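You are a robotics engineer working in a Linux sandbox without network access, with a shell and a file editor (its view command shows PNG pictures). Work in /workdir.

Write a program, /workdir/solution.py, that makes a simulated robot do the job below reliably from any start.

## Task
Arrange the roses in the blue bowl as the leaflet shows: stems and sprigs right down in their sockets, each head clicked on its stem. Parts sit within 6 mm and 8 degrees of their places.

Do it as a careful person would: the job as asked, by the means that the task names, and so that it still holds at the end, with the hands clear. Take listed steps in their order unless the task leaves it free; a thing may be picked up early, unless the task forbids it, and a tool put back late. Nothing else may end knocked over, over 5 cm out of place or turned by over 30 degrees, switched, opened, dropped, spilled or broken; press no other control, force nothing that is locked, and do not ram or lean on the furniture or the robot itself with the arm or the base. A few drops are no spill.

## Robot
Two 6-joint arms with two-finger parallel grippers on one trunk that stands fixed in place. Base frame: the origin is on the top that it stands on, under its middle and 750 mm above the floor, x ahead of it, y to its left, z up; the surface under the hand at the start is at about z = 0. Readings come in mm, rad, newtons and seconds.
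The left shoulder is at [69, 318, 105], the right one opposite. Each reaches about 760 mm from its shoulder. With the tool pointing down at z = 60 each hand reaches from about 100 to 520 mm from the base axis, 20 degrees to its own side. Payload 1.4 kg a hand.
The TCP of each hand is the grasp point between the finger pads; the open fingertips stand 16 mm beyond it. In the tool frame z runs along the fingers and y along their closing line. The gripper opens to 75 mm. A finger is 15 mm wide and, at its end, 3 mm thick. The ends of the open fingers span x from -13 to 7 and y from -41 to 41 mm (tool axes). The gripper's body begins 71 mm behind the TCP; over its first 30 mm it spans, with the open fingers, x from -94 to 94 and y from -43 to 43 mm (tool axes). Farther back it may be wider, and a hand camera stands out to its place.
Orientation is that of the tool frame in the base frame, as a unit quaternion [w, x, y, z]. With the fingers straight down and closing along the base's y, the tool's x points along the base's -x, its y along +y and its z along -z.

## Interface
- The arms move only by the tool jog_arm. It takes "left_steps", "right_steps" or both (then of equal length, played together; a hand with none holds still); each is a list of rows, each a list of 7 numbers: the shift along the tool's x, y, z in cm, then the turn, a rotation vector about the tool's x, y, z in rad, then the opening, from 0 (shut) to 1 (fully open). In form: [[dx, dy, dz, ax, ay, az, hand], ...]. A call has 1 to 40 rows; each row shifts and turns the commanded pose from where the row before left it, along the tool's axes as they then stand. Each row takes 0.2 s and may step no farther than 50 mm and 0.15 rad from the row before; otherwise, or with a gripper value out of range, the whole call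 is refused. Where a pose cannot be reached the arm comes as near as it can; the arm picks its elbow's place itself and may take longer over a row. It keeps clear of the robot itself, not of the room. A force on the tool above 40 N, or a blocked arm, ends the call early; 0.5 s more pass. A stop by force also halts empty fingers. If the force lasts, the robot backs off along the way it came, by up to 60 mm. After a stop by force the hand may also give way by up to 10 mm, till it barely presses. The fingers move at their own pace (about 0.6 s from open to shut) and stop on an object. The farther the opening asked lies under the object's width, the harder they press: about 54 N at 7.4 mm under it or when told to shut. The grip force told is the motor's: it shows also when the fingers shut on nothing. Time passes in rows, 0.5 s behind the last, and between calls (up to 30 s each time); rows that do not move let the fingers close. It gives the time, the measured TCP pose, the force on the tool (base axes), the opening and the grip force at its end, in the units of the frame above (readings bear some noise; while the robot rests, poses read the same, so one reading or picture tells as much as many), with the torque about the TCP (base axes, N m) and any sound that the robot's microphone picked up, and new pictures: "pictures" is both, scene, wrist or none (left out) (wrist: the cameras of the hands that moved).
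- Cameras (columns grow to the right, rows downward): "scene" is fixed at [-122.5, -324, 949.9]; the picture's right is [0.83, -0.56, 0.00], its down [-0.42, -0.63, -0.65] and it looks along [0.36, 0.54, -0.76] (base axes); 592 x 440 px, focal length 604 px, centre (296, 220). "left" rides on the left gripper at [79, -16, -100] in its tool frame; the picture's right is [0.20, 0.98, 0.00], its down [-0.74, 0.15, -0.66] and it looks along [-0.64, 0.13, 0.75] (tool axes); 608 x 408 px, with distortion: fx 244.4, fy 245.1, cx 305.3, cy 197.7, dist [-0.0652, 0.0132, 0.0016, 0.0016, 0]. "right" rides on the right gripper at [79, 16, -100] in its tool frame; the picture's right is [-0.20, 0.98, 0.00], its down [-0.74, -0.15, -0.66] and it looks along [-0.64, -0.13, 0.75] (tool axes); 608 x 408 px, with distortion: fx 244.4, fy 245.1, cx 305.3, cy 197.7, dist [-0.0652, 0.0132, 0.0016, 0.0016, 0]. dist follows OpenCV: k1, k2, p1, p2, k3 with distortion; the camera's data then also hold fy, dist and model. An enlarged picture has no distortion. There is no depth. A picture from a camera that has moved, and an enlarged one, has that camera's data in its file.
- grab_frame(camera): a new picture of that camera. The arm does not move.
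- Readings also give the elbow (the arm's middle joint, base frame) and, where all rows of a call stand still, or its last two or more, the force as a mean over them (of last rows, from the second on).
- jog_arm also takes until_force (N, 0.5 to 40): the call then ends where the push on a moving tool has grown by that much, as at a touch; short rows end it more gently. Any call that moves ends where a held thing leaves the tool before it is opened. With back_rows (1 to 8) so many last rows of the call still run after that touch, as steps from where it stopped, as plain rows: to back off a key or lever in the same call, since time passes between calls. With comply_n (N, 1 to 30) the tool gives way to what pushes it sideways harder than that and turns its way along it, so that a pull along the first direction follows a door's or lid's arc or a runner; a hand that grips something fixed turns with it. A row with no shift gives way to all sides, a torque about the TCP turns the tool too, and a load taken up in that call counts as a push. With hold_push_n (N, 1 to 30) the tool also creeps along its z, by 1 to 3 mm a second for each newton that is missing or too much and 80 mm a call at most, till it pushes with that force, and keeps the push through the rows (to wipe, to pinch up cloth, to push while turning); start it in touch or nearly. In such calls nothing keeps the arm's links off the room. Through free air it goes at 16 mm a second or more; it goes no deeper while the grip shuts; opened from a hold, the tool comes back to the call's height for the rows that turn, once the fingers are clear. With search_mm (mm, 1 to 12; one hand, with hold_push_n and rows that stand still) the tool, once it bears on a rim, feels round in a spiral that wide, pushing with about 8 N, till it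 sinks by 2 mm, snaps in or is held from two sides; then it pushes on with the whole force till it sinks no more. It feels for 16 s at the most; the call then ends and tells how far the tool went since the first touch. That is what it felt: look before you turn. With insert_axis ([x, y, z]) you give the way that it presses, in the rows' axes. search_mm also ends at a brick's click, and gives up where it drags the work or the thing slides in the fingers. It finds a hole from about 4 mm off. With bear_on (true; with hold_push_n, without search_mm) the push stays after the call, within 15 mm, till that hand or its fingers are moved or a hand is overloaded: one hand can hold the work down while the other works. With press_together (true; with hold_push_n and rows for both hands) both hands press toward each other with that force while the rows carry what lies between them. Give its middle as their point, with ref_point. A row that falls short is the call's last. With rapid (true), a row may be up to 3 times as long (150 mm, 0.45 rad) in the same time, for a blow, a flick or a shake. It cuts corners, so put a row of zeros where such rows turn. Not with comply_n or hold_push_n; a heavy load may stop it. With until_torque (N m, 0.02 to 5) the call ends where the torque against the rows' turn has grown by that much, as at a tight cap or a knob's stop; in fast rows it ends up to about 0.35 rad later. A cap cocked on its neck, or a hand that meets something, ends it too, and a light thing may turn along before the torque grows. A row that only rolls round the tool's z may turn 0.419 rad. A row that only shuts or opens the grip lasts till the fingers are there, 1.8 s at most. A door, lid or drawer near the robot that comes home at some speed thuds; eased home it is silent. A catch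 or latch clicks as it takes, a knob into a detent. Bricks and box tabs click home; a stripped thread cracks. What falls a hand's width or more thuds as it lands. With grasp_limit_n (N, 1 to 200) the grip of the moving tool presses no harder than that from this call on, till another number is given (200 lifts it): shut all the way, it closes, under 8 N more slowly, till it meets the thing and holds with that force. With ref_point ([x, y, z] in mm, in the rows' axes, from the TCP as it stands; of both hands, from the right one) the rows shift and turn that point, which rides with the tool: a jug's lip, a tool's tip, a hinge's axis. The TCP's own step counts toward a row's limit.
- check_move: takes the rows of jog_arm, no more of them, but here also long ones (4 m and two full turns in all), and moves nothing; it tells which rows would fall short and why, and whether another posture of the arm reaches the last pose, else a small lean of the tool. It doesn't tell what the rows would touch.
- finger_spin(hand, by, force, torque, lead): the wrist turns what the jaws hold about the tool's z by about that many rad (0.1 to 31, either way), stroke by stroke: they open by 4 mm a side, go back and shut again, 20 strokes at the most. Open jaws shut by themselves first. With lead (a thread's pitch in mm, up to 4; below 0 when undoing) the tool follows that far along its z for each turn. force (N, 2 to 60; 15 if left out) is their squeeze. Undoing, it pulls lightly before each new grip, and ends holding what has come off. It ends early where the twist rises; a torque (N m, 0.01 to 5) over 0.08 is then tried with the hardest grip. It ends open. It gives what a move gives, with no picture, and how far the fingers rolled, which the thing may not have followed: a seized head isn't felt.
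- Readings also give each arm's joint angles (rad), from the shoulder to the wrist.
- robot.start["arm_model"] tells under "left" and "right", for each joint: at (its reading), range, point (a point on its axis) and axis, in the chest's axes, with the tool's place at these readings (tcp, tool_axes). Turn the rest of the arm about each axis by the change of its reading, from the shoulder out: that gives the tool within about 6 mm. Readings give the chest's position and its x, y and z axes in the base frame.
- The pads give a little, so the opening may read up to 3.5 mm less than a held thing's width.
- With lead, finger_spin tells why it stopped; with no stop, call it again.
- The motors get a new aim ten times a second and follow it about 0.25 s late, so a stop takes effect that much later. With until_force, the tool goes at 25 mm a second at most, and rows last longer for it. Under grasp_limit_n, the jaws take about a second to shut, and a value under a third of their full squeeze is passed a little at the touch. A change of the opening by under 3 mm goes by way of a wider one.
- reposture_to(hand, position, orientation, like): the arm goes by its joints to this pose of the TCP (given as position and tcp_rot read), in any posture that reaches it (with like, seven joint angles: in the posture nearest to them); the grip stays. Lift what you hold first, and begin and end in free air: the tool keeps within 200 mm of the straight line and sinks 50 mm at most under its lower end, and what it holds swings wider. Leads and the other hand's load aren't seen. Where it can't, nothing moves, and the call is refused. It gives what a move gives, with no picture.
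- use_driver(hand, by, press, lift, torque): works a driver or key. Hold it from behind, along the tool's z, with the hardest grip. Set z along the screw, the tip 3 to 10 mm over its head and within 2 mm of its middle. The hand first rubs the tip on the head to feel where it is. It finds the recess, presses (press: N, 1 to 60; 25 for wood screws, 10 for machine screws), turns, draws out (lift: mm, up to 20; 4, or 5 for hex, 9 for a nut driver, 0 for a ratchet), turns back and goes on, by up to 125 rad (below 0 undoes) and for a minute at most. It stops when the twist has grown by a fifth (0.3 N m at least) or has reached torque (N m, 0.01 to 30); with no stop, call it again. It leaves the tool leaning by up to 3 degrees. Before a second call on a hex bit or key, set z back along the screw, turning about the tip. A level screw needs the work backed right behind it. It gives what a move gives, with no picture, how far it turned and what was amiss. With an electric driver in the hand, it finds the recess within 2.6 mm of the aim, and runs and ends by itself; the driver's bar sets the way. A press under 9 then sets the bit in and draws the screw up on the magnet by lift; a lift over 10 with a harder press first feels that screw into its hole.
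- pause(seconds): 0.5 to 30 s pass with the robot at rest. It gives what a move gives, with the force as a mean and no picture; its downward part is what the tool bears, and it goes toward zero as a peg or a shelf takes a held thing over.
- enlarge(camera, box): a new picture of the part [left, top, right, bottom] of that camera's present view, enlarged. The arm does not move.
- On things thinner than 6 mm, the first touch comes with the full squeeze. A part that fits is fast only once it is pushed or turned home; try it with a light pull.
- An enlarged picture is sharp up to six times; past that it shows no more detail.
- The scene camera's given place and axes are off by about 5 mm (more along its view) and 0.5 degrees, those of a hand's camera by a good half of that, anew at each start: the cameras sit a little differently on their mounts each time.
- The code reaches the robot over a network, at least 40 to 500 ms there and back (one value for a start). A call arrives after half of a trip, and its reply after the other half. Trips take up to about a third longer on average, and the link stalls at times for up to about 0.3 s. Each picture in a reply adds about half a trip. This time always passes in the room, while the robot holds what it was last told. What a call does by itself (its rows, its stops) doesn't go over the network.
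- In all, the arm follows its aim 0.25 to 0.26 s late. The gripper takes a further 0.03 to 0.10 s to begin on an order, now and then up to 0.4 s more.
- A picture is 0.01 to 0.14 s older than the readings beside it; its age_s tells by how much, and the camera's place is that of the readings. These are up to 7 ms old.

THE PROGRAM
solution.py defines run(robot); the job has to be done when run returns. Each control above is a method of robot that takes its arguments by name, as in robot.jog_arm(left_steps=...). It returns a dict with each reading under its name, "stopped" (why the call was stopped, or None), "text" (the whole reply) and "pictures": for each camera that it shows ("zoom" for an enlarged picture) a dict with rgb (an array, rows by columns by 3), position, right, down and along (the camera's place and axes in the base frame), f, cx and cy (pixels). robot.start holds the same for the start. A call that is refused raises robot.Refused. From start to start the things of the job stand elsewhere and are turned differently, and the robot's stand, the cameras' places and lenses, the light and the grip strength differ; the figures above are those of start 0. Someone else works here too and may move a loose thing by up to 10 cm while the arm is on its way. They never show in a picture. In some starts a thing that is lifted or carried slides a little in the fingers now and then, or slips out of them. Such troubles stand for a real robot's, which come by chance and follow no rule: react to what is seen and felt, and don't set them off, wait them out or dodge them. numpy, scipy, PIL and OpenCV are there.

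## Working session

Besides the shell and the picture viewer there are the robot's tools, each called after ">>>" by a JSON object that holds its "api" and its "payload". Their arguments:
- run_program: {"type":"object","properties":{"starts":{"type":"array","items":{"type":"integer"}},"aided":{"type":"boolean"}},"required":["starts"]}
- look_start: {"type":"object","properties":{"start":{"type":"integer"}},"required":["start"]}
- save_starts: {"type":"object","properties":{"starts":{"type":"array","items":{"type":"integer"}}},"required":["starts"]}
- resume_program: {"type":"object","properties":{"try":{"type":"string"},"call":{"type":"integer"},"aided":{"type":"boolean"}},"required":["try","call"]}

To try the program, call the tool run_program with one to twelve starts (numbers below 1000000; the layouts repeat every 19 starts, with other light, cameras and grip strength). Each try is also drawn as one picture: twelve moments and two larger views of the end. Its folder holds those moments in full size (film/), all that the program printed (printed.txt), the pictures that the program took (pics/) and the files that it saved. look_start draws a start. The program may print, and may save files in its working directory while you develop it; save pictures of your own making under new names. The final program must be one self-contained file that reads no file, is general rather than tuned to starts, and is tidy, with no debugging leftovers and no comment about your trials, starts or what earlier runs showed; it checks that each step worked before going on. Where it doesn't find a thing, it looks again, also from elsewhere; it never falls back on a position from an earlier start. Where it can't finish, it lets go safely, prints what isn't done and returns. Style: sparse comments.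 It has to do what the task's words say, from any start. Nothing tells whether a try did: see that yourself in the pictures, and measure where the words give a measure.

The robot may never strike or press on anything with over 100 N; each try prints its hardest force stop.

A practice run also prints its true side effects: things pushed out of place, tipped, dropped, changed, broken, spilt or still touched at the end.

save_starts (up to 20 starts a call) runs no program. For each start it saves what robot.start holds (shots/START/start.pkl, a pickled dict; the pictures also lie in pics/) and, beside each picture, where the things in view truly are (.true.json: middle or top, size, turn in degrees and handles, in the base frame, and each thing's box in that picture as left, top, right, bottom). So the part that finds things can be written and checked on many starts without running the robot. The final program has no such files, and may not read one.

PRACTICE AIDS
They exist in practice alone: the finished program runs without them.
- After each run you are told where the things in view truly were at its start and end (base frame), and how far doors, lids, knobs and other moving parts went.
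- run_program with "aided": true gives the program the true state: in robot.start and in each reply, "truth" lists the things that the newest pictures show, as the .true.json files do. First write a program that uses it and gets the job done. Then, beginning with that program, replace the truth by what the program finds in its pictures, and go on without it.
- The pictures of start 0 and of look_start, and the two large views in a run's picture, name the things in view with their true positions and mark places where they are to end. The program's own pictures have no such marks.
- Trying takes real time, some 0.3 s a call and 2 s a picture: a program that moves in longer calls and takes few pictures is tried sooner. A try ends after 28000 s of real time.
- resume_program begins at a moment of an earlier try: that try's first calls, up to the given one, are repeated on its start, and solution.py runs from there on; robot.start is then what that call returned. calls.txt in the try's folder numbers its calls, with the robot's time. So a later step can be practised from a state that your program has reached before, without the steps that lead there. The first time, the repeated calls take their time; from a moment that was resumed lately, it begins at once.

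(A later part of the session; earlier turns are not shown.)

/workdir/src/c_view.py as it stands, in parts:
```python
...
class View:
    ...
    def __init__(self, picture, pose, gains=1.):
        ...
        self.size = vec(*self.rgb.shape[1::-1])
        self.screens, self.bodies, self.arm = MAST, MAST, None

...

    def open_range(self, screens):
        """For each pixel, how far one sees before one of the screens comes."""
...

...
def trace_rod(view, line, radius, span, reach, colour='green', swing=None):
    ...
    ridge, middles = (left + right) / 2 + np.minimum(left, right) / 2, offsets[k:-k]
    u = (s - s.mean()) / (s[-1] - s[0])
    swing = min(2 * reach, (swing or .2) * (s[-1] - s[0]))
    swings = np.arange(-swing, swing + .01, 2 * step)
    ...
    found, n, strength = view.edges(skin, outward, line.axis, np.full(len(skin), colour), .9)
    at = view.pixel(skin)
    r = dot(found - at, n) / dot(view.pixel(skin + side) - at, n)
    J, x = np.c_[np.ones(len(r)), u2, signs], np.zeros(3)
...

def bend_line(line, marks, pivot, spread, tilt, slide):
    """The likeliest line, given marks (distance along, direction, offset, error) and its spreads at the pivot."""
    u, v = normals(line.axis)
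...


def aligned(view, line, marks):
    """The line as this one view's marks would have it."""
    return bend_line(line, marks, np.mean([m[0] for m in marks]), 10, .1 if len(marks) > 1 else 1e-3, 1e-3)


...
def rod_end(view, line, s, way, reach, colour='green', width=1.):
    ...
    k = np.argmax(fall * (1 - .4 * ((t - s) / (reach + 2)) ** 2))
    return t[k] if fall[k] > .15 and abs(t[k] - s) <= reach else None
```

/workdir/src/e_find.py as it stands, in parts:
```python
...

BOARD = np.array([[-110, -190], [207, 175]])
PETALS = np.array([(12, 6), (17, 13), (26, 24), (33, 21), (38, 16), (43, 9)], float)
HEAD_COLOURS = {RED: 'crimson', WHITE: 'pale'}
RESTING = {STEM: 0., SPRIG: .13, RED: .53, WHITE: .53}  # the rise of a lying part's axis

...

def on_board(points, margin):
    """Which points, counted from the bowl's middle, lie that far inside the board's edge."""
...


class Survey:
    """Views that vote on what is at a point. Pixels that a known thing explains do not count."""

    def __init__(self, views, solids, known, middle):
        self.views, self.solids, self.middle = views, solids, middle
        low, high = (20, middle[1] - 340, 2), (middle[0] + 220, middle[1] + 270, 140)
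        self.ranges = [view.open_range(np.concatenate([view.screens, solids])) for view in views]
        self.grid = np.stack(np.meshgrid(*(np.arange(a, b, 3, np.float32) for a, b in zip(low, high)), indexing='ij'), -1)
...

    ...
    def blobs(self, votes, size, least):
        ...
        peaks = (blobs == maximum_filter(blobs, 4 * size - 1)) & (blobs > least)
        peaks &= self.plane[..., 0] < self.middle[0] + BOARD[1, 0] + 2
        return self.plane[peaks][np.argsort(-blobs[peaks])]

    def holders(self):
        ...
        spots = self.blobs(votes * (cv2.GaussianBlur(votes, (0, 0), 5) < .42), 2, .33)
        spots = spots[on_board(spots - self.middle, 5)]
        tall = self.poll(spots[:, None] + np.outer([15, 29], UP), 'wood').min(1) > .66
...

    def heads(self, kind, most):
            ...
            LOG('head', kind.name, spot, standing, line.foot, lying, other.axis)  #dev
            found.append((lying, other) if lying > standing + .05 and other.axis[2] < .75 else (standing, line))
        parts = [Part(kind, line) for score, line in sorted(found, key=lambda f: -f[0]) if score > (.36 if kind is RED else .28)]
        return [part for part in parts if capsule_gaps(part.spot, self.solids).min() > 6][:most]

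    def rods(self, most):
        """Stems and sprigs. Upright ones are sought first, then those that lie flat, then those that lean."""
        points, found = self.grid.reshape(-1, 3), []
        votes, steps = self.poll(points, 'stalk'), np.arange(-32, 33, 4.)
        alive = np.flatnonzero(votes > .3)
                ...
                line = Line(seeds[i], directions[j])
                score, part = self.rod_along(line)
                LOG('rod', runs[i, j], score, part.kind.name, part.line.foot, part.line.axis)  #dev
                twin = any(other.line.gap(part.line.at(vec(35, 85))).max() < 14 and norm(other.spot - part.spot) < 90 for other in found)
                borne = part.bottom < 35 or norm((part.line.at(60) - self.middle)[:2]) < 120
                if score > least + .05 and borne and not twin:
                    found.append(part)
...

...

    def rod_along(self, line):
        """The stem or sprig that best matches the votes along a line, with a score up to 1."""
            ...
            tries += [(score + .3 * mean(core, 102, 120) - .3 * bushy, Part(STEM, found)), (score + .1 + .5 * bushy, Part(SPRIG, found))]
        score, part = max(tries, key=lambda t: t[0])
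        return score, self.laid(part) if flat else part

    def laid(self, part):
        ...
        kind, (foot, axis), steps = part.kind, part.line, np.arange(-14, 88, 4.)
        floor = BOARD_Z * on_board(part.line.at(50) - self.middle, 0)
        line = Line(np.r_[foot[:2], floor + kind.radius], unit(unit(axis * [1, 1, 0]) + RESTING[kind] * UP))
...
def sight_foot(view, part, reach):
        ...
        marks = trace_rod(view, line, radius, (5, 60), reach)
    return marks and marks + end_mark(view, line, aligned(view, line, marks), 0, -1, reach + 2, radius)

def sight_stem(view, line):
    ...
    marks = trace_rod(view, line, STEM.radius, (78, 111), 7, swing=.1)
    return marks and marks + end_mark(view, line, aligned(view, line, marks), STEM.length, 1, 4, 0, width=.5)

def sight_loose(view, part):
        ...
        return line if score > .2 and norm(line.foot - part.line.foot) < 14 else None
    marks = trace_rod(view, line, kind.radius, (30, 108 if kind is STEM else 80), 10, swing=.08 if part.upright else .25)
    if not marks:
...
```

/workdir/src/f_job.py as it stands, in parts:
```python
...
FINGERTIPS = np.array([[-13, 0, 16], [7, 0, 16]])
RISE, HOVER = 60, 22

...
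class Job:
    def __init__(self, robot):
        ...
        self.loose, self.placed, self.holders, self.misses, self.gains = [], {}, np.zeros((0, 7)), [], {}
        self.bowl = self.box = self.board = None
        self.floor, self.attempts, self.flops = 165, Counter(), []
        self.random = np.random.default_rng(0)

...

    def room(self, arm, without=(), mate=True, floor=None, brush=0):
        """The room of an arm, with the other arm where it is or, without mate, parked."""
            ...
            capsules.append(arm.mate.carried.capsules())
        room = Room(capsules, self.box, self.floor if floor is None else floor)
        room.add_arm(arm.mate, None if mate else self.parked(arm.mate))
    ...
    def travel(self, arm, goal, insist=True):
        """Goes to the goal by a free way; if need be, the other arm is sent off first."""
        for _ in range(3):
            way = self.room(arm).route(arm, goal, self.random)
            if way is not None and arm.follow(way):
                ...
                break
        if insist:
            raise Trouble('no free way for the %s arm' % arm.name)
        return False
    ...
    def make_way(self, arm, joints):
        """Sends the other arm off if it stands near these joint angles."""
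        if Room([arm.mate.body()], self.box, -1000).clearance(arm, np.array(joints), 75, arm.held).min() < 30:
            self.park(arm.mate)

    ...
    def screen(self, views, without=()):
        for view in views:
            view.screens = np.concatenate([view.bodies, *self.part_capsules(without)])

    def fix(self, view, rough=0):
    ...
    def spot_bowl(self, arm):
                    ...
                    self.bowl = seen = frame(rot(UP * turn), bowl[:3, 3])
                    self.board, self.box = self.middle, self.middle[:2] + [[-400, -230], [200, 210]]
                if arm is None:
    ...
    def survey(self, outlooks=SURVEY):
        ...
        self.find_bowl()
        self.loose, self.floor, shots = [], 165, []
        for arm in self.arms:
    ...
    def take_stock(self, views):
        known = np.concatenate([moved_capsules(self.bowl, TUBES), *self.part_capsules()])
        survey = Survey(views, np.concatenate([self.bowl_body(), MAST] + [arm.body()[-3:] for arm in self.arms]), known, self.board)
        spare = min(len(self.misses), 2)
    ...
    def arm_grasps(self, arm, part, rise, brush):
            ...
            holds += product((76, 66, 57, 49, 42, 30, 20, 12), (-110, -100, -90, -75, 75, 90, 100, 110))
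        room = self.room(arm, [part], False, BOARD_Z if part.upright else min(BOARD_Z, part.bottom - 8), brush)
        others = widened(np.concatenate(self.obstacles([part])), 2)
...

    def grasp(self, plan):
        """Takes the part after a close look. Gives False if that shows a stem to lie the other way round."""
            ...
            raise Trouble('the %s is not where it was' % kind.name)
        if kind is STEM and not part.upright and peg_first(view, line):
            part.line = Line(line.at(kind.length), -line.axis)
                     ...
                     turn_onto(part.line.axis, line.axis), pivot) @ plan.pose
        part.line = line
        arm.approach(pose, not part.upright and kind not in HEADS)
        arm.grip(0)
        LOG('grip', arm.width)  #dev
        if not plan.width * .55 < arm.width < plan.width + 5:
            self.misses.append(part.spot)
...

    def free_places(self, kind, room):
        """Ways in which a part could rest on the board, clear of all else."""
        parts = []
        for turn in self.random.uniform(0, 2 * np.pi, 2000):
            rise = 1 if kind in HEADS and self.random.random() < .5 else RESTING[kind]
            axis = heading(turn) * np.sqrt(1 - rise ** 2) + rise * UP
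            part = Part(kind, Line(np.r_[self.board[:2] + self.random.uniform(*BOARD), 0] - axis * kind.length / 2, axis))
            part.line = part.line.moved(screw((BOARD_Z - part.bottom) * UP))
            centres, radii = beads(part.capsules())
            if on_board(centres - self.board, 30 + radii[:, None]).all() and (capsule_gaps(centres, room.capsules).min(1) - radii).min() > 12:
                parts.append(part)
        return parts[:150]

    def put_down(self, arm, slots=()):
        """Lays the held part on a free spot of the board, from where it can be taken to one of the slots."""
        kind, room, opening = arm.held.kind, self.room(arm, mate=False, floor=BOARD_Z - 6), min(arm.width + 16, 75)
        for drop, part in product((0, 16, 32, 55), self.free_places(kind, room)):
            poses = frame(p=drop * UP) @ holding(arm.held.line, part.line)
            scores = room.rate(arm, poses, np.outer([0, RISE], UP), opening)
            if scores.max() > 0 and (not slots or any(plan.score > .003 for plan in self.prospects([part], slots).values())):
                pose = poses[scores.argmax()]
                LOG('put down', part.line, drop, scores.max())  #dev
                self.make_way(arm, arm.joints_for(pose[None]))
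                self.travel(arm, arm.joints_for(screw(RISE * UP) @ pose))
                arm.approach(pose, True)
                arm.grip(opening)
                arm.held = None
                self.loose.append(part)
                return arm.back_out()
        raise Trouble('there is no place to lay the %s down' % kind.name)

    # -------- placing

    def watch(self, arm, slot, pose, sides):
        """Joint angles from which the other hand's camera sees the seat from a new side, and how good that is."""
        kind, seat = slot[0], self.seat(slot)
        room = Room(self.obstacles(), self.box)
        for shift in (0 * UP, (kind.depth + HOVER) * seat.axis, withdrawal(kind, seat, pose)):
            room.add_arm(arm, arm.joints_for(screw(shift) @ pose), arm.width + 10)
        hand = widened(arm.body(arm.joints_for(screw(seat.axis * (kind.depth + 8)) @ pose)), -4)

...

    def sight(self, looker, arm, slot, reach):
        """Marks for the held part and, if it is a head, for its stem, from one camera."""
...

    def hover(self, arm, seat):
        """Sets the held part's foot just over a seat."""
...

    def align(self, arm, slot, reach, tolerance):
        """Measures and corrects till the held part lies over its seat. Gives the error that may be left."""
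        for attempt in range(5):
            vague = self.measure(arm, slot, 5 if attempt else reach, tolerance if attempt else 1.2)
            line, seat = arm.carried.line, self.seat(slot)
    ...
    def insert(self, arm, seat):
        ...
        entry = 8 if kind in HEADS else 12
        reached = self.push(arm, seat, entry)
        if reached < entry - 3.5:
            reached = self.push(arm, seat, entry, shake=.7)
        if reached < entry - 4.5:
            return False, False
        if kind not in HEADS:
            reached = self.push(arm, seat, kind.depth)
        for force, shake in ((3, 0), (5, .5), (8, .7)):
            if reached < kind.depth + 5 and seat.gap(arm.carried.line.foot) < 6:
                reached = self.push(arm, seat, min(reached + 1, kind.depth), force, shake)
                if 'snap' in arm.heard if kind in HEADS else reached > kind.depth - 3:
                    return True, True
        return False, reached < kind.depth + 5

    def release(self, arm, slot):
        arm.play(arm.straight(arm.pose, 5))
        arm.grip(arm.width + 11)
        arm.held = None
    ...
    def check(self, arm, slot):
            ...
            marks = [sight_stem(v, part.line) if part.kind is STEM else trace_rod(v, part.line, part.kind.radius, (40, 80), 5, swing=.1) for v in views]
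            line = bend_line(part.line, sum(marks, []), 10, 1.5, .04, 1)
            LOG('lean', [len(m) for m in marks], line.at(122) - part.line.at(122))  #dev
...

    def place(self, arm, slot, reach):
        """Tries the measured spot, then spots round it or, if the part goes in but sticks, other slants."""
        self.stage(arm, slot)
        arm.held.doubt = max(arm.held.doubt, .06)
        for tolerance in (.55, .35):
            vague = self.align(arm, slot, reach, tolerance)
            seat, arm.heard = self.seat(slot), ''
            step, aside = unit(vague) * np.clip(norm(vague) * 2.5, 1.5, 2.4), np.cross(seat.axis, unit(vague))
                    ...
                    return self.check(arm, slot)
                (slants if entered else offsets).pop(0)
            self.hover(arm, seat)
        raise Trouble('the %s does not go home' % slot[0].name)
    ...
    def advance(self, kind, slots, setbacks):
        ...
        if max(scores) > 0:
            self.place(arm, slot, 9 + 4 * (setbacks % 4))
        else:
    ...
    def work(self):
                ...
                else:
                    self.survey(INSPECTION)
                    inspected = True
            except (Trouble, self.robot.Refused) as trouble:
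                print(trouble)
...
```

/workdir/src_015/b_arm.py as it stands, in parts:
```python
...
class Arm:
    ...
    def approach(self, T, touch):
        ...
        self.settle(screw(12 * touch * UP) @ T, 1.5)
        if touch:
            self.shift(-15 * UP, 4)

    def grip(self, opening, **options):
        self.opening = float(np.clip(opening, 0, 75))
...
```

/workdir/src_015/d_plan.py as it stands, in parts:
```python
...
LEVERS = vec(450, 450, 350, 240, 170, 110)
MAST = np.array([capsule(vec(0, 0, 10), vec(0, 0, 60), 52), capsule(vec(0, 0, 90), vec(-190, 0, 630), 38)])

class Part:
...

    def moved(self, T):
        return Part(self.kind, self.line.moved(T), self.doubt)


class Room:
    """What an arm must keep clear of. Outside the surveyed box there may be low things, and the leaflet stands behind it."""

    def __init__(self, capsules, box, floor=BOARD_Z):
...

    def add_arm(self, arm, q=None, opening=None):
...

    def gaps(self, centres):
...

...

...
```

```bash
cd /workdir && cat harness.py sol_dev.py sol_slip.py tools/ed.py tools/sum.py; cat tools/stub.py; cat /tmp/dr.sh; ls runs | tail -20; df -h /workdir | tail -1
```

```text
"""development wrapper: logging, saved views, truth"""
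import main, pickle, time, traceback, json, cv2, os
from main import *
np.set_printoptions(precision=2,suppress=True,linewidth=200)
S=type('S',(),{})(); S.n=0; S.clock=0; S.views=[]; S.slip=None; S.rate=0; S.left=0
def LOG(*a):
    print('[%d %.0fs cpu%.0f]'%(S.n,S.clock,time.process_time()),*['%.2f'%x if isinstance(x,(float,np.floating)) else x for x in a],file=S.f,flush=True)
def SAVE(job,view,tag):
    k=len(S.views); name='%03d_%s_%s'%(k,tag,view.arm.name[0] if view.arm else 's')
    S.views.append(dict(name=name,view=view,call=S.n,bowl=job.bowl,held=[a.held and a.held.moved(a.pose) for a in job.arms],placed={(k[0].name,k[1]):Part(p.kind,p.line) for k,p in job.placed.items()},loose=[Part(p.kind,p.line) for p in job.loose],tools=[a.pose for a in job.arms]))
    cv2.imwrite('v/'+name+'.png',view.rgb[...,::-1]); flush(2)
def flush(keep=0):
    with open('views.pkl','ab') as f:
        for d in S.views[:len(S.views)-keep]:
            if 'view' in d and (keep==0 or 'wide' not in d['name'] or len(S.views)-int(d['name'][:3])>24):
                v=d.pop('view'); d.update(f=v.f,centre=v.centre,pose=v.pose,screens=v.screens,bodies=v.bodies,gains=v.gains); pickle.dump(d,f)
def HEARD(r):
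    return [l for l in r['text'].split('\n') if l.split(':')[0] not in S.keys and 'allow' not in l and 'mean' not in l]
def STOCK(job):
    LOG('stock',len(job.loose),'; '.join('%s %s%s'%(p.kind.name[:3],np.round(p.line.foot).astype(int),'' if p.upright else p.line.axis) for p in job.loose))
main.LOG,main.SAVE,main.HEARD,main.STOCK=LOG,SAVE,HEARD,STOCK
class Spy:
    def __init__(s,r): s.r=r; s.start=r.start; s.Refused=r.Refused
    def __getattr__(s,name):
        def call(**k):
            if name=='jog_arm' and S.slip is not None:
                key=[x for x in k if x.endswith('_steps')][0]; rows=k[key]
                if rows[0][6]==0 and len(rows)>3:
                    if S.slip<len(rows):
                        z=[0]*6; S.n+=1; r=s.r.jog_arm(**{key:rows[:S.slip]+[z+[0]]*2}); w=r[key[:-6]+'_gripper_width']
                        LOG('FAULT: let go at',r[key[:-6]+'_position'],w); S.n+=2; s.r.jog_arm(**{key:[z+[min((w+9)/75,1)]]*4}); r=s.r.jog_arm(**{key:[z+[0]]})
                        r['stopped']='let go for a test'; S.slip=None; return r
                    S.slip-=len(rows)
            S.n+=1; r=getattr(s.r,name)(**k); S.clock=r.get('clock',S.clock)
            if name=='jog_arm' and (r['stopped'] or [h for h in HEARD(r) if h not in ('heard: snap','heard')]): LOG('  reply',r['stopped'],HEARD(r))
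            return r
        return call
def wrap(robot,fn):
    os.makedirs('v',exist_ok=True); S.f=open('out.txt','w'); S.truth=robot.start.get('truth'); S.keys=set(robot.start); S.rng=np.random.default_rng(int(robot.start['pictures']['scene']['rgb'].sum()))
    try: fn(Spy(robot))
    except Exception: LOG(traceback.format_exc()); print(traceback.format_exc()[-300:])
    finally: flush()
def draw(job,extra,name):
    im=np.full((700,1300,3),255,np.uint8)
    sets=[(job.room(job.arms[0],mate=False).capsules,(0,140,0)),(MAST,(90,90,90))]+[(a.body(),c) for a,c in zip(job.arms,((255,0,0),(0,0,255)))]+[(e,(255,0,255)) for e in extra]
    for caps,col in sets:
        ov=im.copy()
        for c in caps:
            for f in (lambda p:(int(400-p[1]*.7),int(560-p[0]*.7)),lambda p:(int(1000-p[1]*.6),int(600-p[2]*.6))):
                cv2.line(ov,f(c[:3]),f(c[3:6]),col,max(1,int(c[6]*1.3)))
        im=cv2.addWeighted(im,.55,ov,.45,0)
    cv2.imwrite(name,im)
_travel=Job.travel
def travel(self,arm,goal,*a):
    try: ok=_travel(self,arm,goal,*a)
    except Trouble: draw(self,[arm.body(goal)],'fail%d.png'%S.n); raise
    if not ok: draw(self,[arm.body(goal)],'fail%d.png'%S.n)
    return ok
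Job.travel=travel
_grasp=Job.grasp
def grasp(self,plan):
    S.slip=None; ok=_grasp(self,plan)
    if ok and S.left and S.rng.random()<S.rate: S.slip=int(S.rng.integers(2,24)); S.left-=1
    return ok
Job.grasp=grasp
_stage=Job.stage
def stage(self,*a):
    _stage(self,*a)
    if S.slip is not None: S.slip=None; S.left+=1
Job.stage=stage
_advance=Job.advance
def advance(self,*a):
    r=self.robot; self.robot=None
    for x in self.arms: x.robot=None
    pickle.dump(self,open('job%03d.pkl'%S.n,'wb')); self.robot=r
    for x in self.arms: x.robot=r
    return _advance(self,*a)
Job.advance=advance
import sys
sys.path.insert(0,'/workdir')
import harness, main
def run(robot):
    harness.wrap(robot, main.run)
import sys
sys.path.insert(0,'/workdir')
import harness, main
def run(robot):
    harness.S.rate,harness.S.left=.3,3
    harness.wrap(robot, main.run)
def sub(path, *pairs):
    path='/workdir/'+path
    s=open(path).read()
    for a,b in zip(pairs[::2],pairs[1::2]):
        if isinstance(a,tuple):
            assert s.count(a[0])==1,(path,a,s.count(a[0])); i=s.index(a[0]); j=s.index(a[1],i) if a[1] else len(s); s=s[:i]+b+s[j:]
        else:
            assert s.count(a)==1,(path,a,s.count(a)); s=s.replace(a,b)
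    open(path,'w').write(s)
import sys,glob,re
for d in sorted(glob.glob('/workdir/runs/%s_*'%sys.argv[1]),key=lambda d:int(d.split('start')[-1])):
    L=open(d+'/out.txt').read().split('\n')
    print(d.split('/')[-1],'seated',sum('seated' in l for l in L),'aligns',sum(' align' in l for l in L),'extra',sum(bool(re.search(r'sight [234] ',l)) for l in L),L[-2][:20])
    for l in L:
        if re.search(sys.argv[2] if len(sys.argv)>2 else 'TROUBLE|reply|Error|hand over',l): print('    ',l[:230])
import sys,os,shutil; sys.path.insert(0,'/workdir'); DRY=os.environ.get('DRY','/tmp/dry'); shutil.rmtree(DRY,True); os.makedirs(DRY); os.chdir(DRY)
import pickle,json,runpy,numpy as np,main as M,harness as H
from main import *
class Stub:
    class Refused(Exception): pass
    def __init__(s,n):
        s.start=pickle.load(open(f'/workdir/shots/{n}/start.pkl','rb')); s.start['truth']=json.load(open(f'/workdir/shots/{n}/pics/000_scene.true.json'))['things']
        s.a={h:M.Arm(s,h) for h in('left','right')}; s.T={h:a.fk(a.q) for h,a in s.a.items()}; s.r=dict(s.start); s.r['text']='clock: 0'; s.r['heard']='snap'; s.r['stopped']=None; s.w={}
    def jog_arm(s,**k):
        for h,a in s.a.items():
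            for row in k.get(h+'_steps',[]):
                row=np.array(row); assert M.norm(row[:3])<=5 and M.norm(row[3:6])<=.15,row; s.T[h]=s.T[h]@M.frame(M.rot(row[3:6]),row[:3]*10); s.r[h+'_gripper_width']=row[6]*75 if row[6] else s.w[h]; s.r['clock']+=.2
            q=np.zeros(7); q[a.JOINTS]=a.ik(s.T[h])*a.sign+a.SQUARE; s.r[h+'_joint angles']=q; s.r[h+'_position']=s.T[h][:3,3]
        s.r['clock']+=.7
        return dict(s.r)
    def check_move(s,**k): return {'text':'every row is in reach'}
    def enlarge(s,camera,box): return {'pictures':{'zoom':s.start['pictures'][camera]}}
st=Stub(int(sys.argv[1]))
def fix(self,view,rough=0):
    if view.arm: view.arm.fixes.append(0)
    return True
Job.fix=fix
def marks(v,l): 
    side=unit(np.cross(l.axis,v.eye-l.foot)); return [(0,side,0,.2),(50,side,0,.2)]
M.sight_foot=lambda v,p,r:marks(v,p.line); M.sight_stem=marks; M.sight_loose=lambda v,p:p.line; M.peg_first=lambda *a:False; M.SAVE=lambda *a:0
Job.check=lambda j,a,slot:M.LOG('seated',slot[0].name,slot[1]); Job.audit=lambda *a:None
T=st.start['truth']; stm=[t['centre'] for t in T if t['name']=='rose stem']; B=vec(min(x[0] for x in stm)+75,stm[0][1]-155,0)
def fb(self):
    if self.bowl is None: self.bowl=frame(p=B); self.board=self.middle; self.box=self.middle[:2] + [[-400, -230], [200, 210]]
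Job.find_bowl=fb
LYING=eval(sys.argv[2]) if len(sys.argv)>2 else {}
class FS:
    def __init__(s,*a): pass
    def rods(s,n):
        out=[]
        for t in T:
            k={'rose stem':STEM,'green sprig':SPRIG,'red rose head':RED,'white rose head':WHITE}.get(t['name'])
            if k: out.append(Part(k,Line(vec(*t['centre'])-UP*k.length/2,UP)))
        for i,(f,a) in LYING.items(): out[i].line=Line(B+f,unit(vec(*a)))
        return out
    def heads(s,*a): return []
    def holders(s):
        tall=[B+(-75+52*k,155,0) for k in range(6)]+[B+(180,86,0),B+(110,93,0),B+(105,-80,0)]
        low=[B+(179,-152,0),B+(179,-69,0),B+(13,-152,0),B+(96,-152,0),B+(179,14,0)]
        return np.array([capsule(p,p+25*UP,10) for p in tall]+[capsule(p,p+8*UP,10) for p in low])
M.Survey=FS
Arm.bearing=lambda s,q,p,f:q
g=Job.grasp
def gr(self,plan): st.w[plan.arm.name]=plan.width; return g(self,plan)
Job.grasp=gr
runpy.run_path('/workdir/solution.py')['run'](st)
#!/bin/bash
# dr.sh tag n [lying]
export DRY=/tmp/dry_$1; python3 /workdir/tools/stub.py $2 "${3:-{\}}" > /tmp/dry_$1.txt 2>&1
echo "== $1 $2: $(grep -c seated $DRY/out.txt) seated; $(tail -1 $DRY/out.txt | cut -d']' -f1); low: $(grep ' plan ' $DRY/out.txt | awk '$(NF-3)<0.12{printf "%s%s/%s%s:%s ",$5,$NF,substr($(NF-2),1,1),int($(NF-1)),$(NF-3)}') w: $(grep ' stage ' $DRY/out.txt | awk '$NF<2.5{printf "%s:%s ",$5,$NF}')"
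grep -E 'TROUBLE|put down|Error' $DRY/out.txt | cut -c1-160 | head -8
011_start27
012_start0
013_start28
013_start29
013_start30
013_start31
013_start39
013_start42
013_start46
014_start0
015_start48
015_start49
015_start50
015_start61
015_start63
015_start65
016_start57
016_start59
016_start64
016_start84
/dev/vda        252G  7.1G   75G   9% /
```

```bash
cd /workdir && cp -r src src_016 && cp sol_dev.py solution.py && cat > /tmp/e1.py <<'EOF'
import sys; sys.path.insert(0,'/workdir/tools')
from ed import sub
sub('src/b_arm.py',
"""        if touch:
            self.shift(-15 * UP, 4)
""","""        if touch:
            self.shift(-20 * UP, 4)
            self.play(self.straight(screw(-2 * UP) @ self.pose, 10))
""")
sub('src/c_view.py',
"self.screens, self.bodies, self.arm = MAST, MAST, None","self.screens, self.bodies, self.clutter, self.arm = MAST, MAST, MAST[:0], None",
"""    def open_range(self, screens):""","""    def plain(self, points):
        \"\"\"Where no known green thing lies in the line of sight.\"\"\"
        return np.isinf(hits(self.eye, unit(points - self.eye).reshape(-1, 3), self.clutter)).all(1).reshape(points.shape[:-1])

    def open_range(self, screens):""",
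"""    u = (s - s.mean()) / (s[-1] - s[0])
""","""    ridge *= view.plain(points[:, None] + middles[:, None] * side)
    u = (s - s.mean()) / (s[-1] - s[0])
""",
"""    at = view.pixel(skin)
""","""    at, strength = view.pixel(skin), strength * view.plain(skin)
""",
('    """The likeliest line, given marks','def aligned'),'''    """The likeliest line, given marks (distance along, direction, offset, error) and its spreads at the pivot; and its misfit."""
    u, v = normals(line.axis)
    rows, values = list(np.diag(1 / vec(spread, spread, tilt, tilt, slide))), [0] * 5
    for s, side, offset, error in marks:
        rows.append(np.r_[np.kron([1, s - pivot], [side @ u, side @ v]), side @ line.axis] / error)
        values.append(offset / error)
    (a, b, c, d, e), misfit = np.linalg.lstsq(np.array(rows), np.array(values), rcond=None)[:2]
    axis = unit(line.axis + c * u + d * v)
    return Line(line.at(pivot + e) + a * u + b * v - pivot * axis, axis), misfit.sum()


''',
"""def aligned(view, line, marks):
    \"\"\"The line as this one view's marks would have it.\"\"\"
    return bend_line(line, marks, np.mean([m[0] for m in marks]), 10, .1 if len(marks) > 1 else 1e-3, 1e-3)""",
"""def aligned(line, marks):
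    \"\"\"The line as one view's marks would have it.\"\"\"
    return bend_line(line, marks, np.mean([m[0] for m in marks]), 10, .1, 1e-3)[0]""",
"return t[k] if fall[k] > .15 and abs(t[k] - s) <= reach else None",
"return t[k] if fall[k] > .15 and abs(t[k] - s) <= reach and view.plain(line.at(t[k] - 1.5 * way)) else None",
)
sub('src/d_plan.py',
"""MAST = np.array(""","""BOARD = np.array([[-110, -190], [207, 175]])  # its corners, from the bowl's middle
MAST = np.array(""",
('class Room:','    def add_arm'),'''class Table(namedtuple('Table', 'centre box ceiling')):
    """centre: where the bowl stood at first; box: the surveyed part; ceiling: the height that unseen things may reach."""

    def on_board(self, points, margin=0):
        at = (points - self.centre)[..., :2]
        return np.all((at > BOARD[0] + margin) & (at < BOARD[1] - margin), axis=-1)

    def gaps(self, points, sink=0):
        """Outside the box there may be low things, and the leaflet stands behind it."""
        x, y, z = np.moveaxis(points, -1, 0)
        (_, right), (far, left) = self.box
        above = z + sink - np.maximum(self.ceiling, BOARD_Z * self.on_board(points, -10))
        beside = np.maximum(np.minimum(y - right, left - y), z - 110)
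        return np.minimum.reduce([above, beside, far + .42 * z - x])


class Room:
    """What an arm must keep clear of. With touch, its fingertips and its load may reach that far into the table."""

    def __init__(self, capsules, table, touch=0):
        self.capsules, self.guard, self.table, self.touch = np.concatenate([MAST, *capsules]), MAST, table, touch

''',
('    def gaps(self, centres):','    def clearance'),'''    def gaps(self, points, sink=0):
        return np.minimum(capsule_gaps(points, self.capsules).min(-1), self.table.gaps(points, sink))

''',
"""        groups = [(i, c, 6 * (k > 0)) for k, (i, c) in enumerate(shape[:4])]
        if held:
            groups.append((5, moved_capsules(arm.tool, held.capsules()), 0))
""","""        groups = [(i, c, 6 * (k > 0), 5) for k, (i, c) in enumerate(shape[:4])]
        if held:
            groups.append((5, moved_capsules(arm.tool, held.capsules()), 0, np.inf))
""",
"for link, capsules, spare in groups:","for link, capsules, spare, slim in groups:",
"""            gap = np.minimum(self.gaps(apply(frames[link], centres)), capsule_gaps(apply(read[link], centres), guard).min(-1))
""","""            gap = self.gaps(apply(frames[link], centres), self.touch * (radii < slim))
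            gap = np.minimum(gap, capsule_gaps(apply(read[link], centres), guard).min(-1))
""",
"def route(self, arm, goal, random):","def route(self, arm, goal, random, slack=0):",
"if not gaps[1] > 0:","if not gaps[1] > -slack:",
)
sub('src/e_find.py',
"BOARD = np.array([[-110, -190], [207, 175]])\n","",
('def on_board(points','class Survey'),'',
"""    def __init__(self, views, solids, known, middle):
        self.views, self.solids, self.middle = views, solids, middle
        low, high = (20, middle[1] - 340, 2), (middle[0] + 220, middle[1] + 270, 140)
""","""    def __init__(self, views, solids, known, table):
        self.views, self.solids, self.table = views, solids, table
        low, high = (20, table.centre[1] - 340, 2), (table.centre[0] + 220, table.centre[1] + 270, 140)
""",
"self.middle[0] + BOARD[1, 0] + 2","self.table.centre[0] + BOARD[1, 0] + 2",
"spots[on_board(spots - self.middle, 5)]","spots[self.table.on_board(spots, 5)]",
"""            found.append((lying, other) if lying > standing + .05 and other.axis[2] < .75 else (standing, line))
""","""            line = line.slid(max(-line.foot[2], 0))
            found.append((lying, other) if lying > standing + .05 and other.axis[2] < .75 else (standing, line))
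""",
"""    def rods(self, most):
        \"\"\"Stems and sprigs. Upright ones are sought first, then those that lie flat, then those that lean.\"\"\"
        points, found = self.grid.reshape(-1, 3), []
""","""    def rods(self, wanted, spare):
        \"\"\"Stems and sprigs, so many of each. Upright ones are sought first, then those that lie flat, then those that lean.\"\"\"
        points, found, most = self.grid.reshape(-1, 3), [], sum(wanted.values()) and sum(wanted.values()) + spare
""",
"""                score, part = self.rod_along(line)
""","""                lacking = wanted - Counter(part.kind for part in found)
                score, part = self.rod_along(line, wanted if len(directions) == 1 or not lacking else lacking)
""",
"""                borne = part.bottom < 35 or norm((part.line.at(60) - self.middle)[:2]) < 120
""","""                gap = capsule_gaps(part.line.at(50), self.solids).min()
                borne = gap > 0 if len(directions) == 1 else part.bottom < 35 or gap < 60
""",
"def rod_along(self, line):","def rod_along(self, line, kinds):",
"""        score, part = max(tries, key=lambda t: t[0])
""","""        score, part = max(tries, key=lambda t: t[0] - .3 * (not kinds[t[1].kind]))
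""",
"floor = BOARD_Z * on_board(part.line.at(50) - self.middle, 0)","floor = BOARD_Z * self.table.on_board(part.line.at(50))",
"aligned(view, line, marks), 0, -1","aligned(line, marks), 0, -1",
"aligned(view, line, marks), STEM.length","aligned(line, marks), STEM.length",
("    marks = trace_rod(view, line, kind.radius, (30, 108",None),'''    reach, swing = (10, .08) if part.upright else (16, .25)
    marks = trace_rod(view, line, kind.radius, (30, 108 if kind is STEM else 80), reach, swing=swing)
    if not marks:
        return None
    line = aligned(line, marks)
    LOG('sight', line.at(kind.grip) - part.spot)  #dev
    if part.upright:
        return Line(line.at(kind.grip) - kind.grip * part.line.axis, part.line.axis)
    ends = [(0, -1, .5), (STEM.length, 1, .5) if kind is STEM else (BLOOM_START, -1, 6)]
    slides = [t - s for s, way, width in ends for t in [rod_end(view, line, s, way, 14, width=width)] if t is not None]
    LOG('slides', slides)  #dev
    return line.slid(np.mean(slides) if slides and np.ptp(slides) < 9 else 0)


def peg_first(view, line):
    """Whether the line of a stem starts at its thin peg instead of its foot; None if the view does not tell."""
    side, evidence = unit(np.cross(line.axis, view.eye - line.foot)), 0
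    for s, way in ((0, -1), (STEM.length, 1)):
        end = rod_end(view, line, s, way, 12, width=.5)
        if end is not None and view.sees(line.at(end - way * vec(0, 6, 19))).all():
            points = line.at(end - way * vec(3, 4.5, 6, 13, 16, 19))[:, None] + np.outer(np.arange(-4.5, 4.6, .25), side)
            tip, shaft = view.sample(view.green, view.pixel(points)).reshape(2, -1).mean(1)
            evidence += way * np.clip(tip / (shaft + .01) - .78, -.25, .25)
            LOG('peg', s, end, tip, shaft, evidence)  #dev
    return bool(evidence > 0) if abs(evidence) > .08 else None
''',
"""RESTING = {""","""BLOOM_START = 88.5  # where a sprig grows 12 mm wide
RESTING = {""",
)
sub('src/f_job.py',
"""        self.bowl = self.box = self.board = None
        self.floor, self.attempts, self.flops = 165, Counter(), []
""","""        self.bowl = self.table = None
        self.attempts, self.flops = Counter(), []
""",
"def room(self, arm, without=(), mate=True, floor=None, brush=0):","def room(self, arm, without=(), mate=True, touch=0, brush=0):",
"Room(capsules, self.box, self.floor if floor is None else floor)","Room(capsules, self.table, touch)",
("        for _ in range(3):\n            way = self.room(arm).route","        if insist:\n            raise"),"""        for slack in (0, 3, 7) if insist else (0, 0):
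            way = self.room(arm).route(arm, goal, self.random, slack)
            if way is not None and arm.follow(way):
                return True
            if not insist and way is None:
                break
            if insist and not arm.mate.held:
                self.park(arm.mate)
""",
"""        if Room([arm.mate.body()], self.box, -1000).clearance(arm, np.array(joints), 75, arm.held).min() < 30:
""","""        centres, radii = beads(np.concatenate([arm.body(q, 75) for q in joints]))
        if (capsule_gaps(centres, arm.mate.body()).min(1) - radii).min() < 36:
""",
"""        for view in views:
            view.screens = np.concatenate([view.bodies, *self.part_capsules(without)])
""","""        parts = np.concatenate([MAST[:0], *self.part_capsules(without)])
        tubes = [] if self.bowl is None else [moved_capsules(self.bowl, TUBES[-3:])]
        for view in views:
            view.screens, view.clutter = np.r_[view.bodies, parts], np.concatenate([widened(parts[parts[:, 6] < 20], 1), *tubes])
""",
"self.board, self.box = self.middle, self.middle[:2] + [[-400, -230], [200, 210]]","self.table = Table(self.middle, self.middle[:2] + [[-400, -230], [200, 210]], UNSEEN_Z)",
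"self.loose, self.floor, shots = [], 165, []","self.loose, self.table, shots = [], self.table._replace(ceiling=UNSEEN_Z), []",
"RISE, HOVER = 60, 22","RISE, HOVER, UNSEEN_Z = 60, 22, 165",
("        survey = Survey(views","        STOCK"),"""        survey = Survey(views, np.concatenate([self.bowl_body(), MAST] + [arm.body()[-3:] for arm in self.arms]), known, self.table)
        missing, spare = Counter(slot[0] for slot in SLOTS if slot not in self.placed), min(len(self.misses), 2)
        self.holders = survey.holders()
        self.loose = survey.rods(Counter({kind: missing[kind] for kind in (STEM, SPRIG)}), spare)
        self.loose += [part for kind in HEADS if missing[kind] for part in survey.heads(kind, missing[kind] + spare)]
        centre = self.table.centre
        spots = np.array([p.line.at(s)[:2] for p in self.loose for s in (0, p.kind.length)] + [centre[:2] + 150, centre[:2] - 160])
        self.table = Table(centre, np.array([spots.min(0) - 120, np.minimum(spots.max(0) + [40, 60], [centre[0] + 225, np.inf])]), 0)
""",
"room = self.room(arm, [part], False, BOARD_Z if part.upright else min(BOARD_Z, part.bottom - 8), brush)",
"room = self.room(arm, [part], False, 0 if part.upright else 10, brush)",
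("        if kind is STEM and not part.upright and peg_first","        part.line = line\n        arm.approach"),"""        if kind is STEM and not part.upright and self.reversed(view, Part(kind, line), part):
            part.line = Line(line.at(kind.length), -line.axis)
            return False
        pose = screw(line.foot - part.line.foot, turn_onto(part.line.axis, line.axis), part.line.foot) @ plan.pose
""",
"if not plan.width * .55 < arm.width < plan.width + 5:","if not plan.width * .95 - 2.8 < arm.width < plan.width + 5:",
"""    def grasp(self, plan):""","""    def reversed(self, view, stem, listed):
        \"\"\"Whether a lying stem has its peg where its foot was taken to be. The scene camera helps out.\"\"\"
        answer = peg_first(view, stem.line)
        if answer is None:
            view = self.look(None, stem.line.at(STEM.length / 2), 70, [listed], tag='pre')
            line = sight_loose(view, stem)
            answer = line and peg_first(view, line)
        if answer is None:
            raise Trouble('the ends of the stem cannot be told apart')
        return answer

    def grasp(self, plan):""",
("    def free_places","    # -------- placing"),'''    def free_places(self, kind, room):
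        """Ways in which a part could rest, clear of all else, on the board or on the table in front of it."""
        parts, centre = [], self.table.centre
        strip = np.array([(80, centre[1] - 260), (centre[0] + BOARD[0, 0] - 10, centre[1] + 100)])
        for (low, high), level in [(centre[:2] + BOARD + [[25], [-25]], BOARD_Z), (strip, 0)] * 1500:
            rise = 1 if kind in HEADS and self.random.random() < .5 else RESTING[kind]
            axis = heading(self.random.uniform(0, 2 * np.pi)) * np.sqrt(1 - rise ** 2) + rise * UP
            part = Part(kind, Line(np.r_[self.random.uniform(low, high), 0] - axis * kind.length / 2, axis))
            part = part.moved(screw((level - part.bottom) * UP))
            centres, radii = beads(part.capsules())
            inside = np.all((centres[:, :2] > low + radii[:, None]) & (centres[:, :2] < high - radii[:, None]))
            if inside and (capsule_gaps(centres, room.capsules).min(1) - radii).min() > 12:
                parts.append(part)
        return parts[:200]

    def put_down(self, arm, slots=()):
        """Lays the held part on a free spot, from where it can be taken to one of the slots."""
        kind, room, opening = arm.held.kind, self.room(arm, mate=False, touch=6), min(arm.width + 16, 75)
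        hold, options = -arm.held.line.foot @ arm.held.line.axis, []
        for height, part in product((0, 14, 28, 50), self.free_places(kind, room)):
            poses = holding(arm.held.line, part.raised(hold, height))
            scores = room.rate(arm, poses, np.outer([0, RISE], UP), opening)
            if scores.max() > 0:
                use = max((plan.score for plan in self.prospects([part], slots).values()), default=0) if slots else 1
                options.append((use * .5 ** (height / 20), part, poses[scores.argmax()]))
                LOG('  option', height, use)  #dev
                if options[-1][0] > .6 / len(options) ** 1.5 or len(options) > 40:
                    break
        if not options:
            raise Trouble('there is no place to lay the %s down' % kind.name)
        _, part, pose = max(options, key=lambda option: option[0])
        LOG('put down', part.line, _, len(options))  #dev
        self.make_way(arm, arm.joints_for(pose[None]))
        self.travel(arm, arm.joints_for(screw(RISE * UP) @ pose))
        arm.approach(pose, True)
        arm.grip(opening)
        arm.held = None
        self.loose.append(part)
        arm.back_out()

''',
"room = Room(self.obstacles(), self.box)","room = Room(self.obstacles(), self.table)",
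("    def sight(self, looker","    def hover"),'''    def sight(self, looker, arm, slot):
        """Marks for the held part and, if it is a head, for its stem, from one camera; and that view's own error."""
        stem, seat, part = self.placed.get((STEM, slot[1])), self.seat(slot), arm.carried
        shown = not looker or looker.shows(looker.pose, seat.at(-4))
        reach = 5 + 80 * part.doubt
        if shown and stem:
            view = self.look(looker, seat.at(5), 48, [arm.held, stem], tag='aim')
            top = sight_stem(view, stem.line)
            if top:
                return sight_foot(view, part, reach), top, .15 if looker else .35
        elif shown:
            view = self.look(looker, (seat.at(45) + self.middle) / 2, 68, [arm.held], tag='aim')
            screens, view.screens = view.screens, np.concatenate([view.screens, widened(part.capsules(), 2)])
            if self.fix(view) or self.fix(view, 10):
                view.screens = screens
                return sight_foot(view, arm.carried, reach), [], .15 if looker else .35
        if looker is arm and not stem:
            return sight_foot(self.look(arm, part.line.at(35), 60, [arm.held], tag='aim'), part, reach), [], .8
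        return [], [], 0

    def measure(self, arm, slot, tolerance):
        """Finds the held part over its seat, from as many sides as it takes. Gives its error in the vaguest direction."""
        kind, seat, held = slot[0], self.seat(slot), arm.held
        hold = -held.line.foot @ held.line.axis
        between = (hold, arm.pose[:3, 1], -held.line.at(hold)[1], 2.5 if kind in HEADS else 1.5)

        def fit(marks):
            return bend_line(arm.carried.line, [between] + marks, hold, 3, held.doubt, 3)

        marks, tops, known = [], [], np.eye(3) / 9 + 1e3 * np.outer(seat.axis, seat.axis)
        sides = [unit(np.cross(seat.axis, arm.mate.camera[:3, 3] - seat.foot))]
        for turn, looker in enumerate((arm, arm.mate, None, arm.mate, arm.mate)):
            if turn > 2:
                worth, q = self.watch(arm, slot, screw(-seat.axis * (kind.depth + 8)) @ arm.pose, sides)
                if worth < .8 or norm(q - looker.q) < .08 or not self.travel(looker, q, False):
                    break
                sides.append(unit(np.cross(seat.axis, looker.camera[:3, 3] - seat.foot)))
            found, top, blur = self.sight(looker, arm, slot)
            found, top = ([(*mark[:3], np.hypot(mark[3], blur)) for mark in group] for group in (found, top))
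            LOG('  sight', turn, [(round(m[0]), round(float(m[2]), 2)) for m in found], [(round(m[0]), round(float(m[2]), 2)) for m in top], 'chi %.0f' % (fit(marks + found)[1] - fit(marks)[1]), blur)  #dev
            if found and fit(marks + found)[1] < fit(marks)[1] + 40:
                (a, side, _, _), b = found[0], found[1][0]
                marks, tops = marks + found, tops + top
                known += np.outer(side, side) / ((.15 * np.hypot(a, b) / (b - a)) ** 2 + blur ** 2)
                values, directions = np.linalg.eigh(known)
                vague, sides = directions[:, 0] / np.sqrt(values[0]), [directions[:, 1]]
                if norm(vague) < tolerance:
                    break
        if not marks:
            raise Trouble('the %s does not show over its seat' % kind.name)
        if tops:
            stem = self.placed[STEM, slot[1]]
            stem.line = bend_line(stem.line, tops, 10, 3, .04, 2)[0]
        held.line = fit(marks)[0].moved(inverse(arm.pose))
        held.doubt = .02 if norm(vague) < 1 else held.doubt
        return vague

''',
"def align(self, arm, slot, reach, tolerance):","def align(self, arm, slot, tolerance):",
"self.measure(arm, slot, 5 if attempt else reach, tolerance if attempt else 1.2)","self.measure(arm, slot, tolerance if attempt else 1.2)",
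("        reached = self.push(arm, seat, entry)\n","    def release"),'''        reached = self.push(arm, seat, entry)
        if reached < entry - 3.5 and seat.gap(arm.carried.line.foot) < 3:
            reached = self.push(arm, seat, entry, shake=.7)
        if reached < entry - 4.5 or seat.gap(arm.carried.line.foot) > 3:
            return False, False
        if kind not in HEADS:
            reached = self.push(arm, seat, 20)
            if seat.gap(arm.carried.line.foot) < 4:
                reached = self.push(arm, seat, kind.depth)
        for force, shake in ((3, 0), (5, .5), (8, .7)):
            if reached < kind.depth + 5 and seat.gap(arm.carried.line.foot) < 4:
                reached = self.push(arm, seat, min(reached + 1, kind.depth), force, shake)
                if 'snap' in arm.heard if kind in HEADS else reached > kind.depth - 3:
                    return True, True
        return False, reached < kind.depth + 5

''',
"line = bend_line(part.line, sum(marks, []), 10, 1.5, .04, 1)","line = bend_line(part.line, sum(marks, []), 10, 1.5, .04, 1)[0]",
"def place(self, arm, slot, reach):","def place(self, arm, slot, setbacks):",
"""        arm.held.doubt = max(arm.held.doubt, .06)
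        for tolerance in (.55, .35):
            vague = self.align(arm, slot, reach, tolerance)
""","""        arm.held.doubt = max(arm.held.doubt, .06 + .04 * (setbacks % 4))
        for tolerance in (.55, .35):
            vague = self.align(arm, slot, tolerance)
            if norm(vague) > (1.3 if setbacks < 4 else 4):
                raise Trouble('the %s shows from too few sides' % slot[0].name)
""",
"""                (slants if entered else offsets).pop(0)
""","""                if seat.gap(arm.carried.line.foot) > norm(offsets[0]) + 4:
                    break
                (slants if entered else offsets).pop(0)
""",
"self.place(arm, slot, 9 + 4 * (setbacks % 4))","self.place(arm, slot, setbacks)",
"""                    self.survey(INSPECTION)
                    inspected = True
""","""                    done = len(self.placed)
                    self.survey(INSPECTION)
                    inspected, sure = True, len(self.placed) >= done
""",
)
sub('src/d_plan.py',
"""    def moved(self, T):
        return Part(self.kind, self.line.moved(T), self.doubt)
""","""    def moved(self, T):
        return Part(self.kind, self.line.moved(T), self.doubt)

    def raised(self, s, height):
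        \"\"\"Its line when it is lifted at s; a rod stays down at its other end.\"\"\"
        if self.kind in HEADS:
            return self.line.moved(screw(height * UP))
        end = self.line.at(self.kind.length * (s < self.kind.length / 2))
        return self.line.moved(screw(0, turn_onto(self.line.at(s) - end, self.line.at(s) + height * UP - end), end))
""")
sub('tools/stub.py',
"self.board=self.middle; self.box=self.middle[:2] + [[-400, -230], [200, 210]]","self.table=Table(self.middle,self.middle[:2] + [[-400, -230], [200, 210]],165)",
"def rods(s,n):","def rods(s,n,k):")
EOF
python3 /tmp/e1.py && ./build.sh && python3 -c "import main" && cat tools/bench.py /tmp/b2.py; grep -h 'push' runs/015_*/out.txt | sed 's/.*push//' | awk '{print $1}' | sort | uniq -c | sort -rn | head -5
```

```text
"""offline take_stock on saved first surveys: bench.py RUNDIR..."""
import sys; sys.path.insert(0,'/workdir/tools')
from lv import *
import json,time,glob,os
def first(run,nth=0):
    D=load(run); groups=[[]]
    for d in D.values():
        if 'wide' in d['name']:
            if groups[-1] and groups[-1][-1]['name'].endswith('_s') and not d['name'].endswith('_s'): groups.append([])
            groups[-1].append(d)
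    g=groups[nth]; vs=[view(d) for d in g]
    j=Job.__new__(Job); j.bowl=g[-1]['bowl']; j.board=apply(j.bowl,BOWL_MIDDLE); j.loose=[]; j.holders=[]; j.misses=[]
    j.placed={({k.name:k for k in (STEM,SPRIG,RED,WHITE)}[a],b):p for (a,b),p in g[-1]['placed'].items()}
    j.screen(vs); return j,vs
def truth(run):
    n=int(run.split('start')[-1]); T=json.load(open('/workdir/shots/%d/pics/000_scene.true.json'%(n%19)))['things']
    T=[(dict(zip(('rose stem','green sprig','red rose head','white rose head'),(STEM,SPRIG,RED,WHITE))).get(t['name']),np.array(t['centre'])) for t in T if 'centre' in t]
    return [t for t in T if t[0]]
if __name__=='__main__':
    main.STOCK=lambda j:None
    for run in sys.argv[1:]:
        run=os.path.basename(run); t=time.process_time(); j,vs=first(run); j.take_stock(vs); T=truth(run)
        F=[(p,p.line.at(p.kind.length/2)) for p in j.loose]
        off=np.median([min((c2-c for k,c in T if k is p.kind),key=norm) for p,c2 in F],axis=0); s=[]
        for p,c2 in F:
            m=[i for i,(k,c) in enumerate(T) if k is p.kind and norm(c2-off-c)<12]
            if m: T.pop(m[0])
            else: s.append('extra %s %s%s'%(p.kind.name,(c2-off).round(),p.line.axis))
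            if m and not p.upright: s.append('(lying %s %s %s)'%(p.kind.name,p.line.foot.round(),p.line.axis))
        print(run,'%.0fs'%(time.process_time()-t),len(j.holders),s,['missing %s %s'%(k.name,c) for k,c in T],flush=True)
import sys; sys.path.insert(0,'/workdir/tools')
from bench import *
main.STOCK=lambda j:None
main.LOG=lambda *a: print('   ',*[round(float(x),2) if isinstance(x,(float,np.floating)) else x for x in a]) if a[0]=='rod' and a[5][2]<.99 else None
for a in sys.argv[1:]:
    run,n=a.split(':'); j,vs=first(run,int(n)); j.misses=[np.zeros(3)]*2; t=time.process_time(); j.take_stock(vs)
    print(a,'%.0fs'%(time.process_time()-t),[(p.kind.name[:3],p.line.foot.round(),p.line.axis.round(2)) for p in j.loose if not p.upright],len(j.loose),len(j.placed))
     80 12
     55 28.60
     50 8
      6 9
      3 27.98
```

```bash
cd /workdir && python3 - <<'EOF'
import re,glob,numpy as np
rows=[]
for f in glob.glob('runs/01[356]_*/out.txt'):
    for l in open(f):
        m=re.search(r'push (\S+) (\S+) (\S+) reached (\S+) \[(.*?)\]',l)
        if m: rows.append((float(m[1]),float(m[2]),float(m[3]),float(m[4]),np.linalg.norm([float(x) for x in m[5].split()])))
R=np.array(rows)
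for name,sel in (('rod entry ok',(R[:,0]==12)&(R[:,3]>7.5)),('rod entry bad',(R[:,0]==12)&(R[:,3]<=7.5)),('head entry',(R[:,0]==8)&(R[:,1]==0)&(R[:,3]>3.5)),('rod deep',(R[:,0]==28.6)&(R[:,1]==0)),('force rod',(R[:,1]>0)&(R[:,0]>12)),('force head',(R[:,1]>0)&(R[:,0]<12))):
    print(name,sel.sum(),np.percentile(R[sel,4],[50,90,97,100]).round(1),np.percentile(R[sel,3],[0,3,50,100]).round(1))
EOF
sed -i 's/j.board=apply(j.bowl,BOWL_MIDDLE);/j.table=Table(apply(j.bowl,BOWL_MIDDLE),None,0); j.arms=ARMS;/; s/^def first/ARMS=pickle.load(open(sorted(glob.glob("\/workdir\/runs\/015_start50\/job*.pkl"))[0],"rb")).arms\ndef first/' tools/bench.py; grep -n "arms" tools/bench.py tools/lv.py | head; (python3 tools/bench.py runs/015_* > /tmp/o1.txt 2>&1 &) ; python3 tools/bench.py runs/016_* runs/013_start2[89] 2>&1 | tail; sleep 5; cat /tmp/o1.txt
```

```text
rod entry ok 88 [0.7 1.4 2.1 4. ] [ 7.7  8.9 11.3 14.1]
rod entry bad 52 [1.  2.3 3.8 6.2] [-0.5 -0.3  1.5  7.3]
head entry 62 [0.7 1.4 1.8 2.9] [ 3.8  4.7  7.  10.4]
rod deep 88 [0.7 1.4 3.6 8.3] [14.5 21.7 26.9 29.5]
force rod 85 [0.9 1.4 1.6 2. ] [26.2 26.7 27.3 31.8]
force head 66 [1.3 2.6 3.  4.6] [ 8.1  8.3  9.5 14.5]
tools/bench.py:5:ARMS=pickle.load(open(sorted(glob.glob("/workdir/runs/015_start50/job*.pkl"))[0],"rb")).arms
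tools/bench.py:13:    j=Job.__new__(Job); j.bowl=g[-1]['bowl']; j.table=Table(apply(j.bowl,BOWL_MIDDLE),None,0); j.arms=ARMS; j.loose=[]; j.holders=[]; j.misses=[]
016_start57 14s 12 [] []
016_start59 16s 11 ['extra stem [505. 412.  69.][0. 0. 1.]'] []
016_start64 15s 11 [] []
016_start84 14s 9 ['(lying sprig [462. 249.  10.] [0.73 0.67 0.14])'] []
013_start28 12s 12 [] []
013_start29 12s 10 [] []
015_start48 14s 10 [] []
015_start49 15s 11 ['extra white head [ 85. 286.  28.][-0.02  0.86  0.5 ]'] ['missing white head [496. 220.  30.]']
015_start50 14s 10 [] []
015_start61 12s 10 ['(lying red head [208. 107.   8.] [-0.85  0.03  0.52])'] []
015_start63 11s 11 [] []
015_start65 12s 11 ['(lying sprig [471. 261.  10.] [0.72 0.68 0.13])'] []
```

```bash
cd /workdir && (/tmp/dr.sh a 8 "{2:((149,45,10),(.74,.67,0.13))}" > /tmp/o1.txt 2>&1 &); /tmp/dr.sh b 0; sleep 45; cat /tmp/o1.txt; grep -c option /tmp/dry_a/out.txt
```

```text
== b 0: 15 seated; [406 535s cpu45; low:  w: 
== a 8: 15 seated; [437 607s cpu69; low: sprig6/l110:0.00 sprig6/l70:0.03  w: 
[259 329s cpu47] put down Line(foot=array([194.56, 200.33,   2.48]), axis=array([-0.49, -0.86,  0.13])) 0.02 16
16
```

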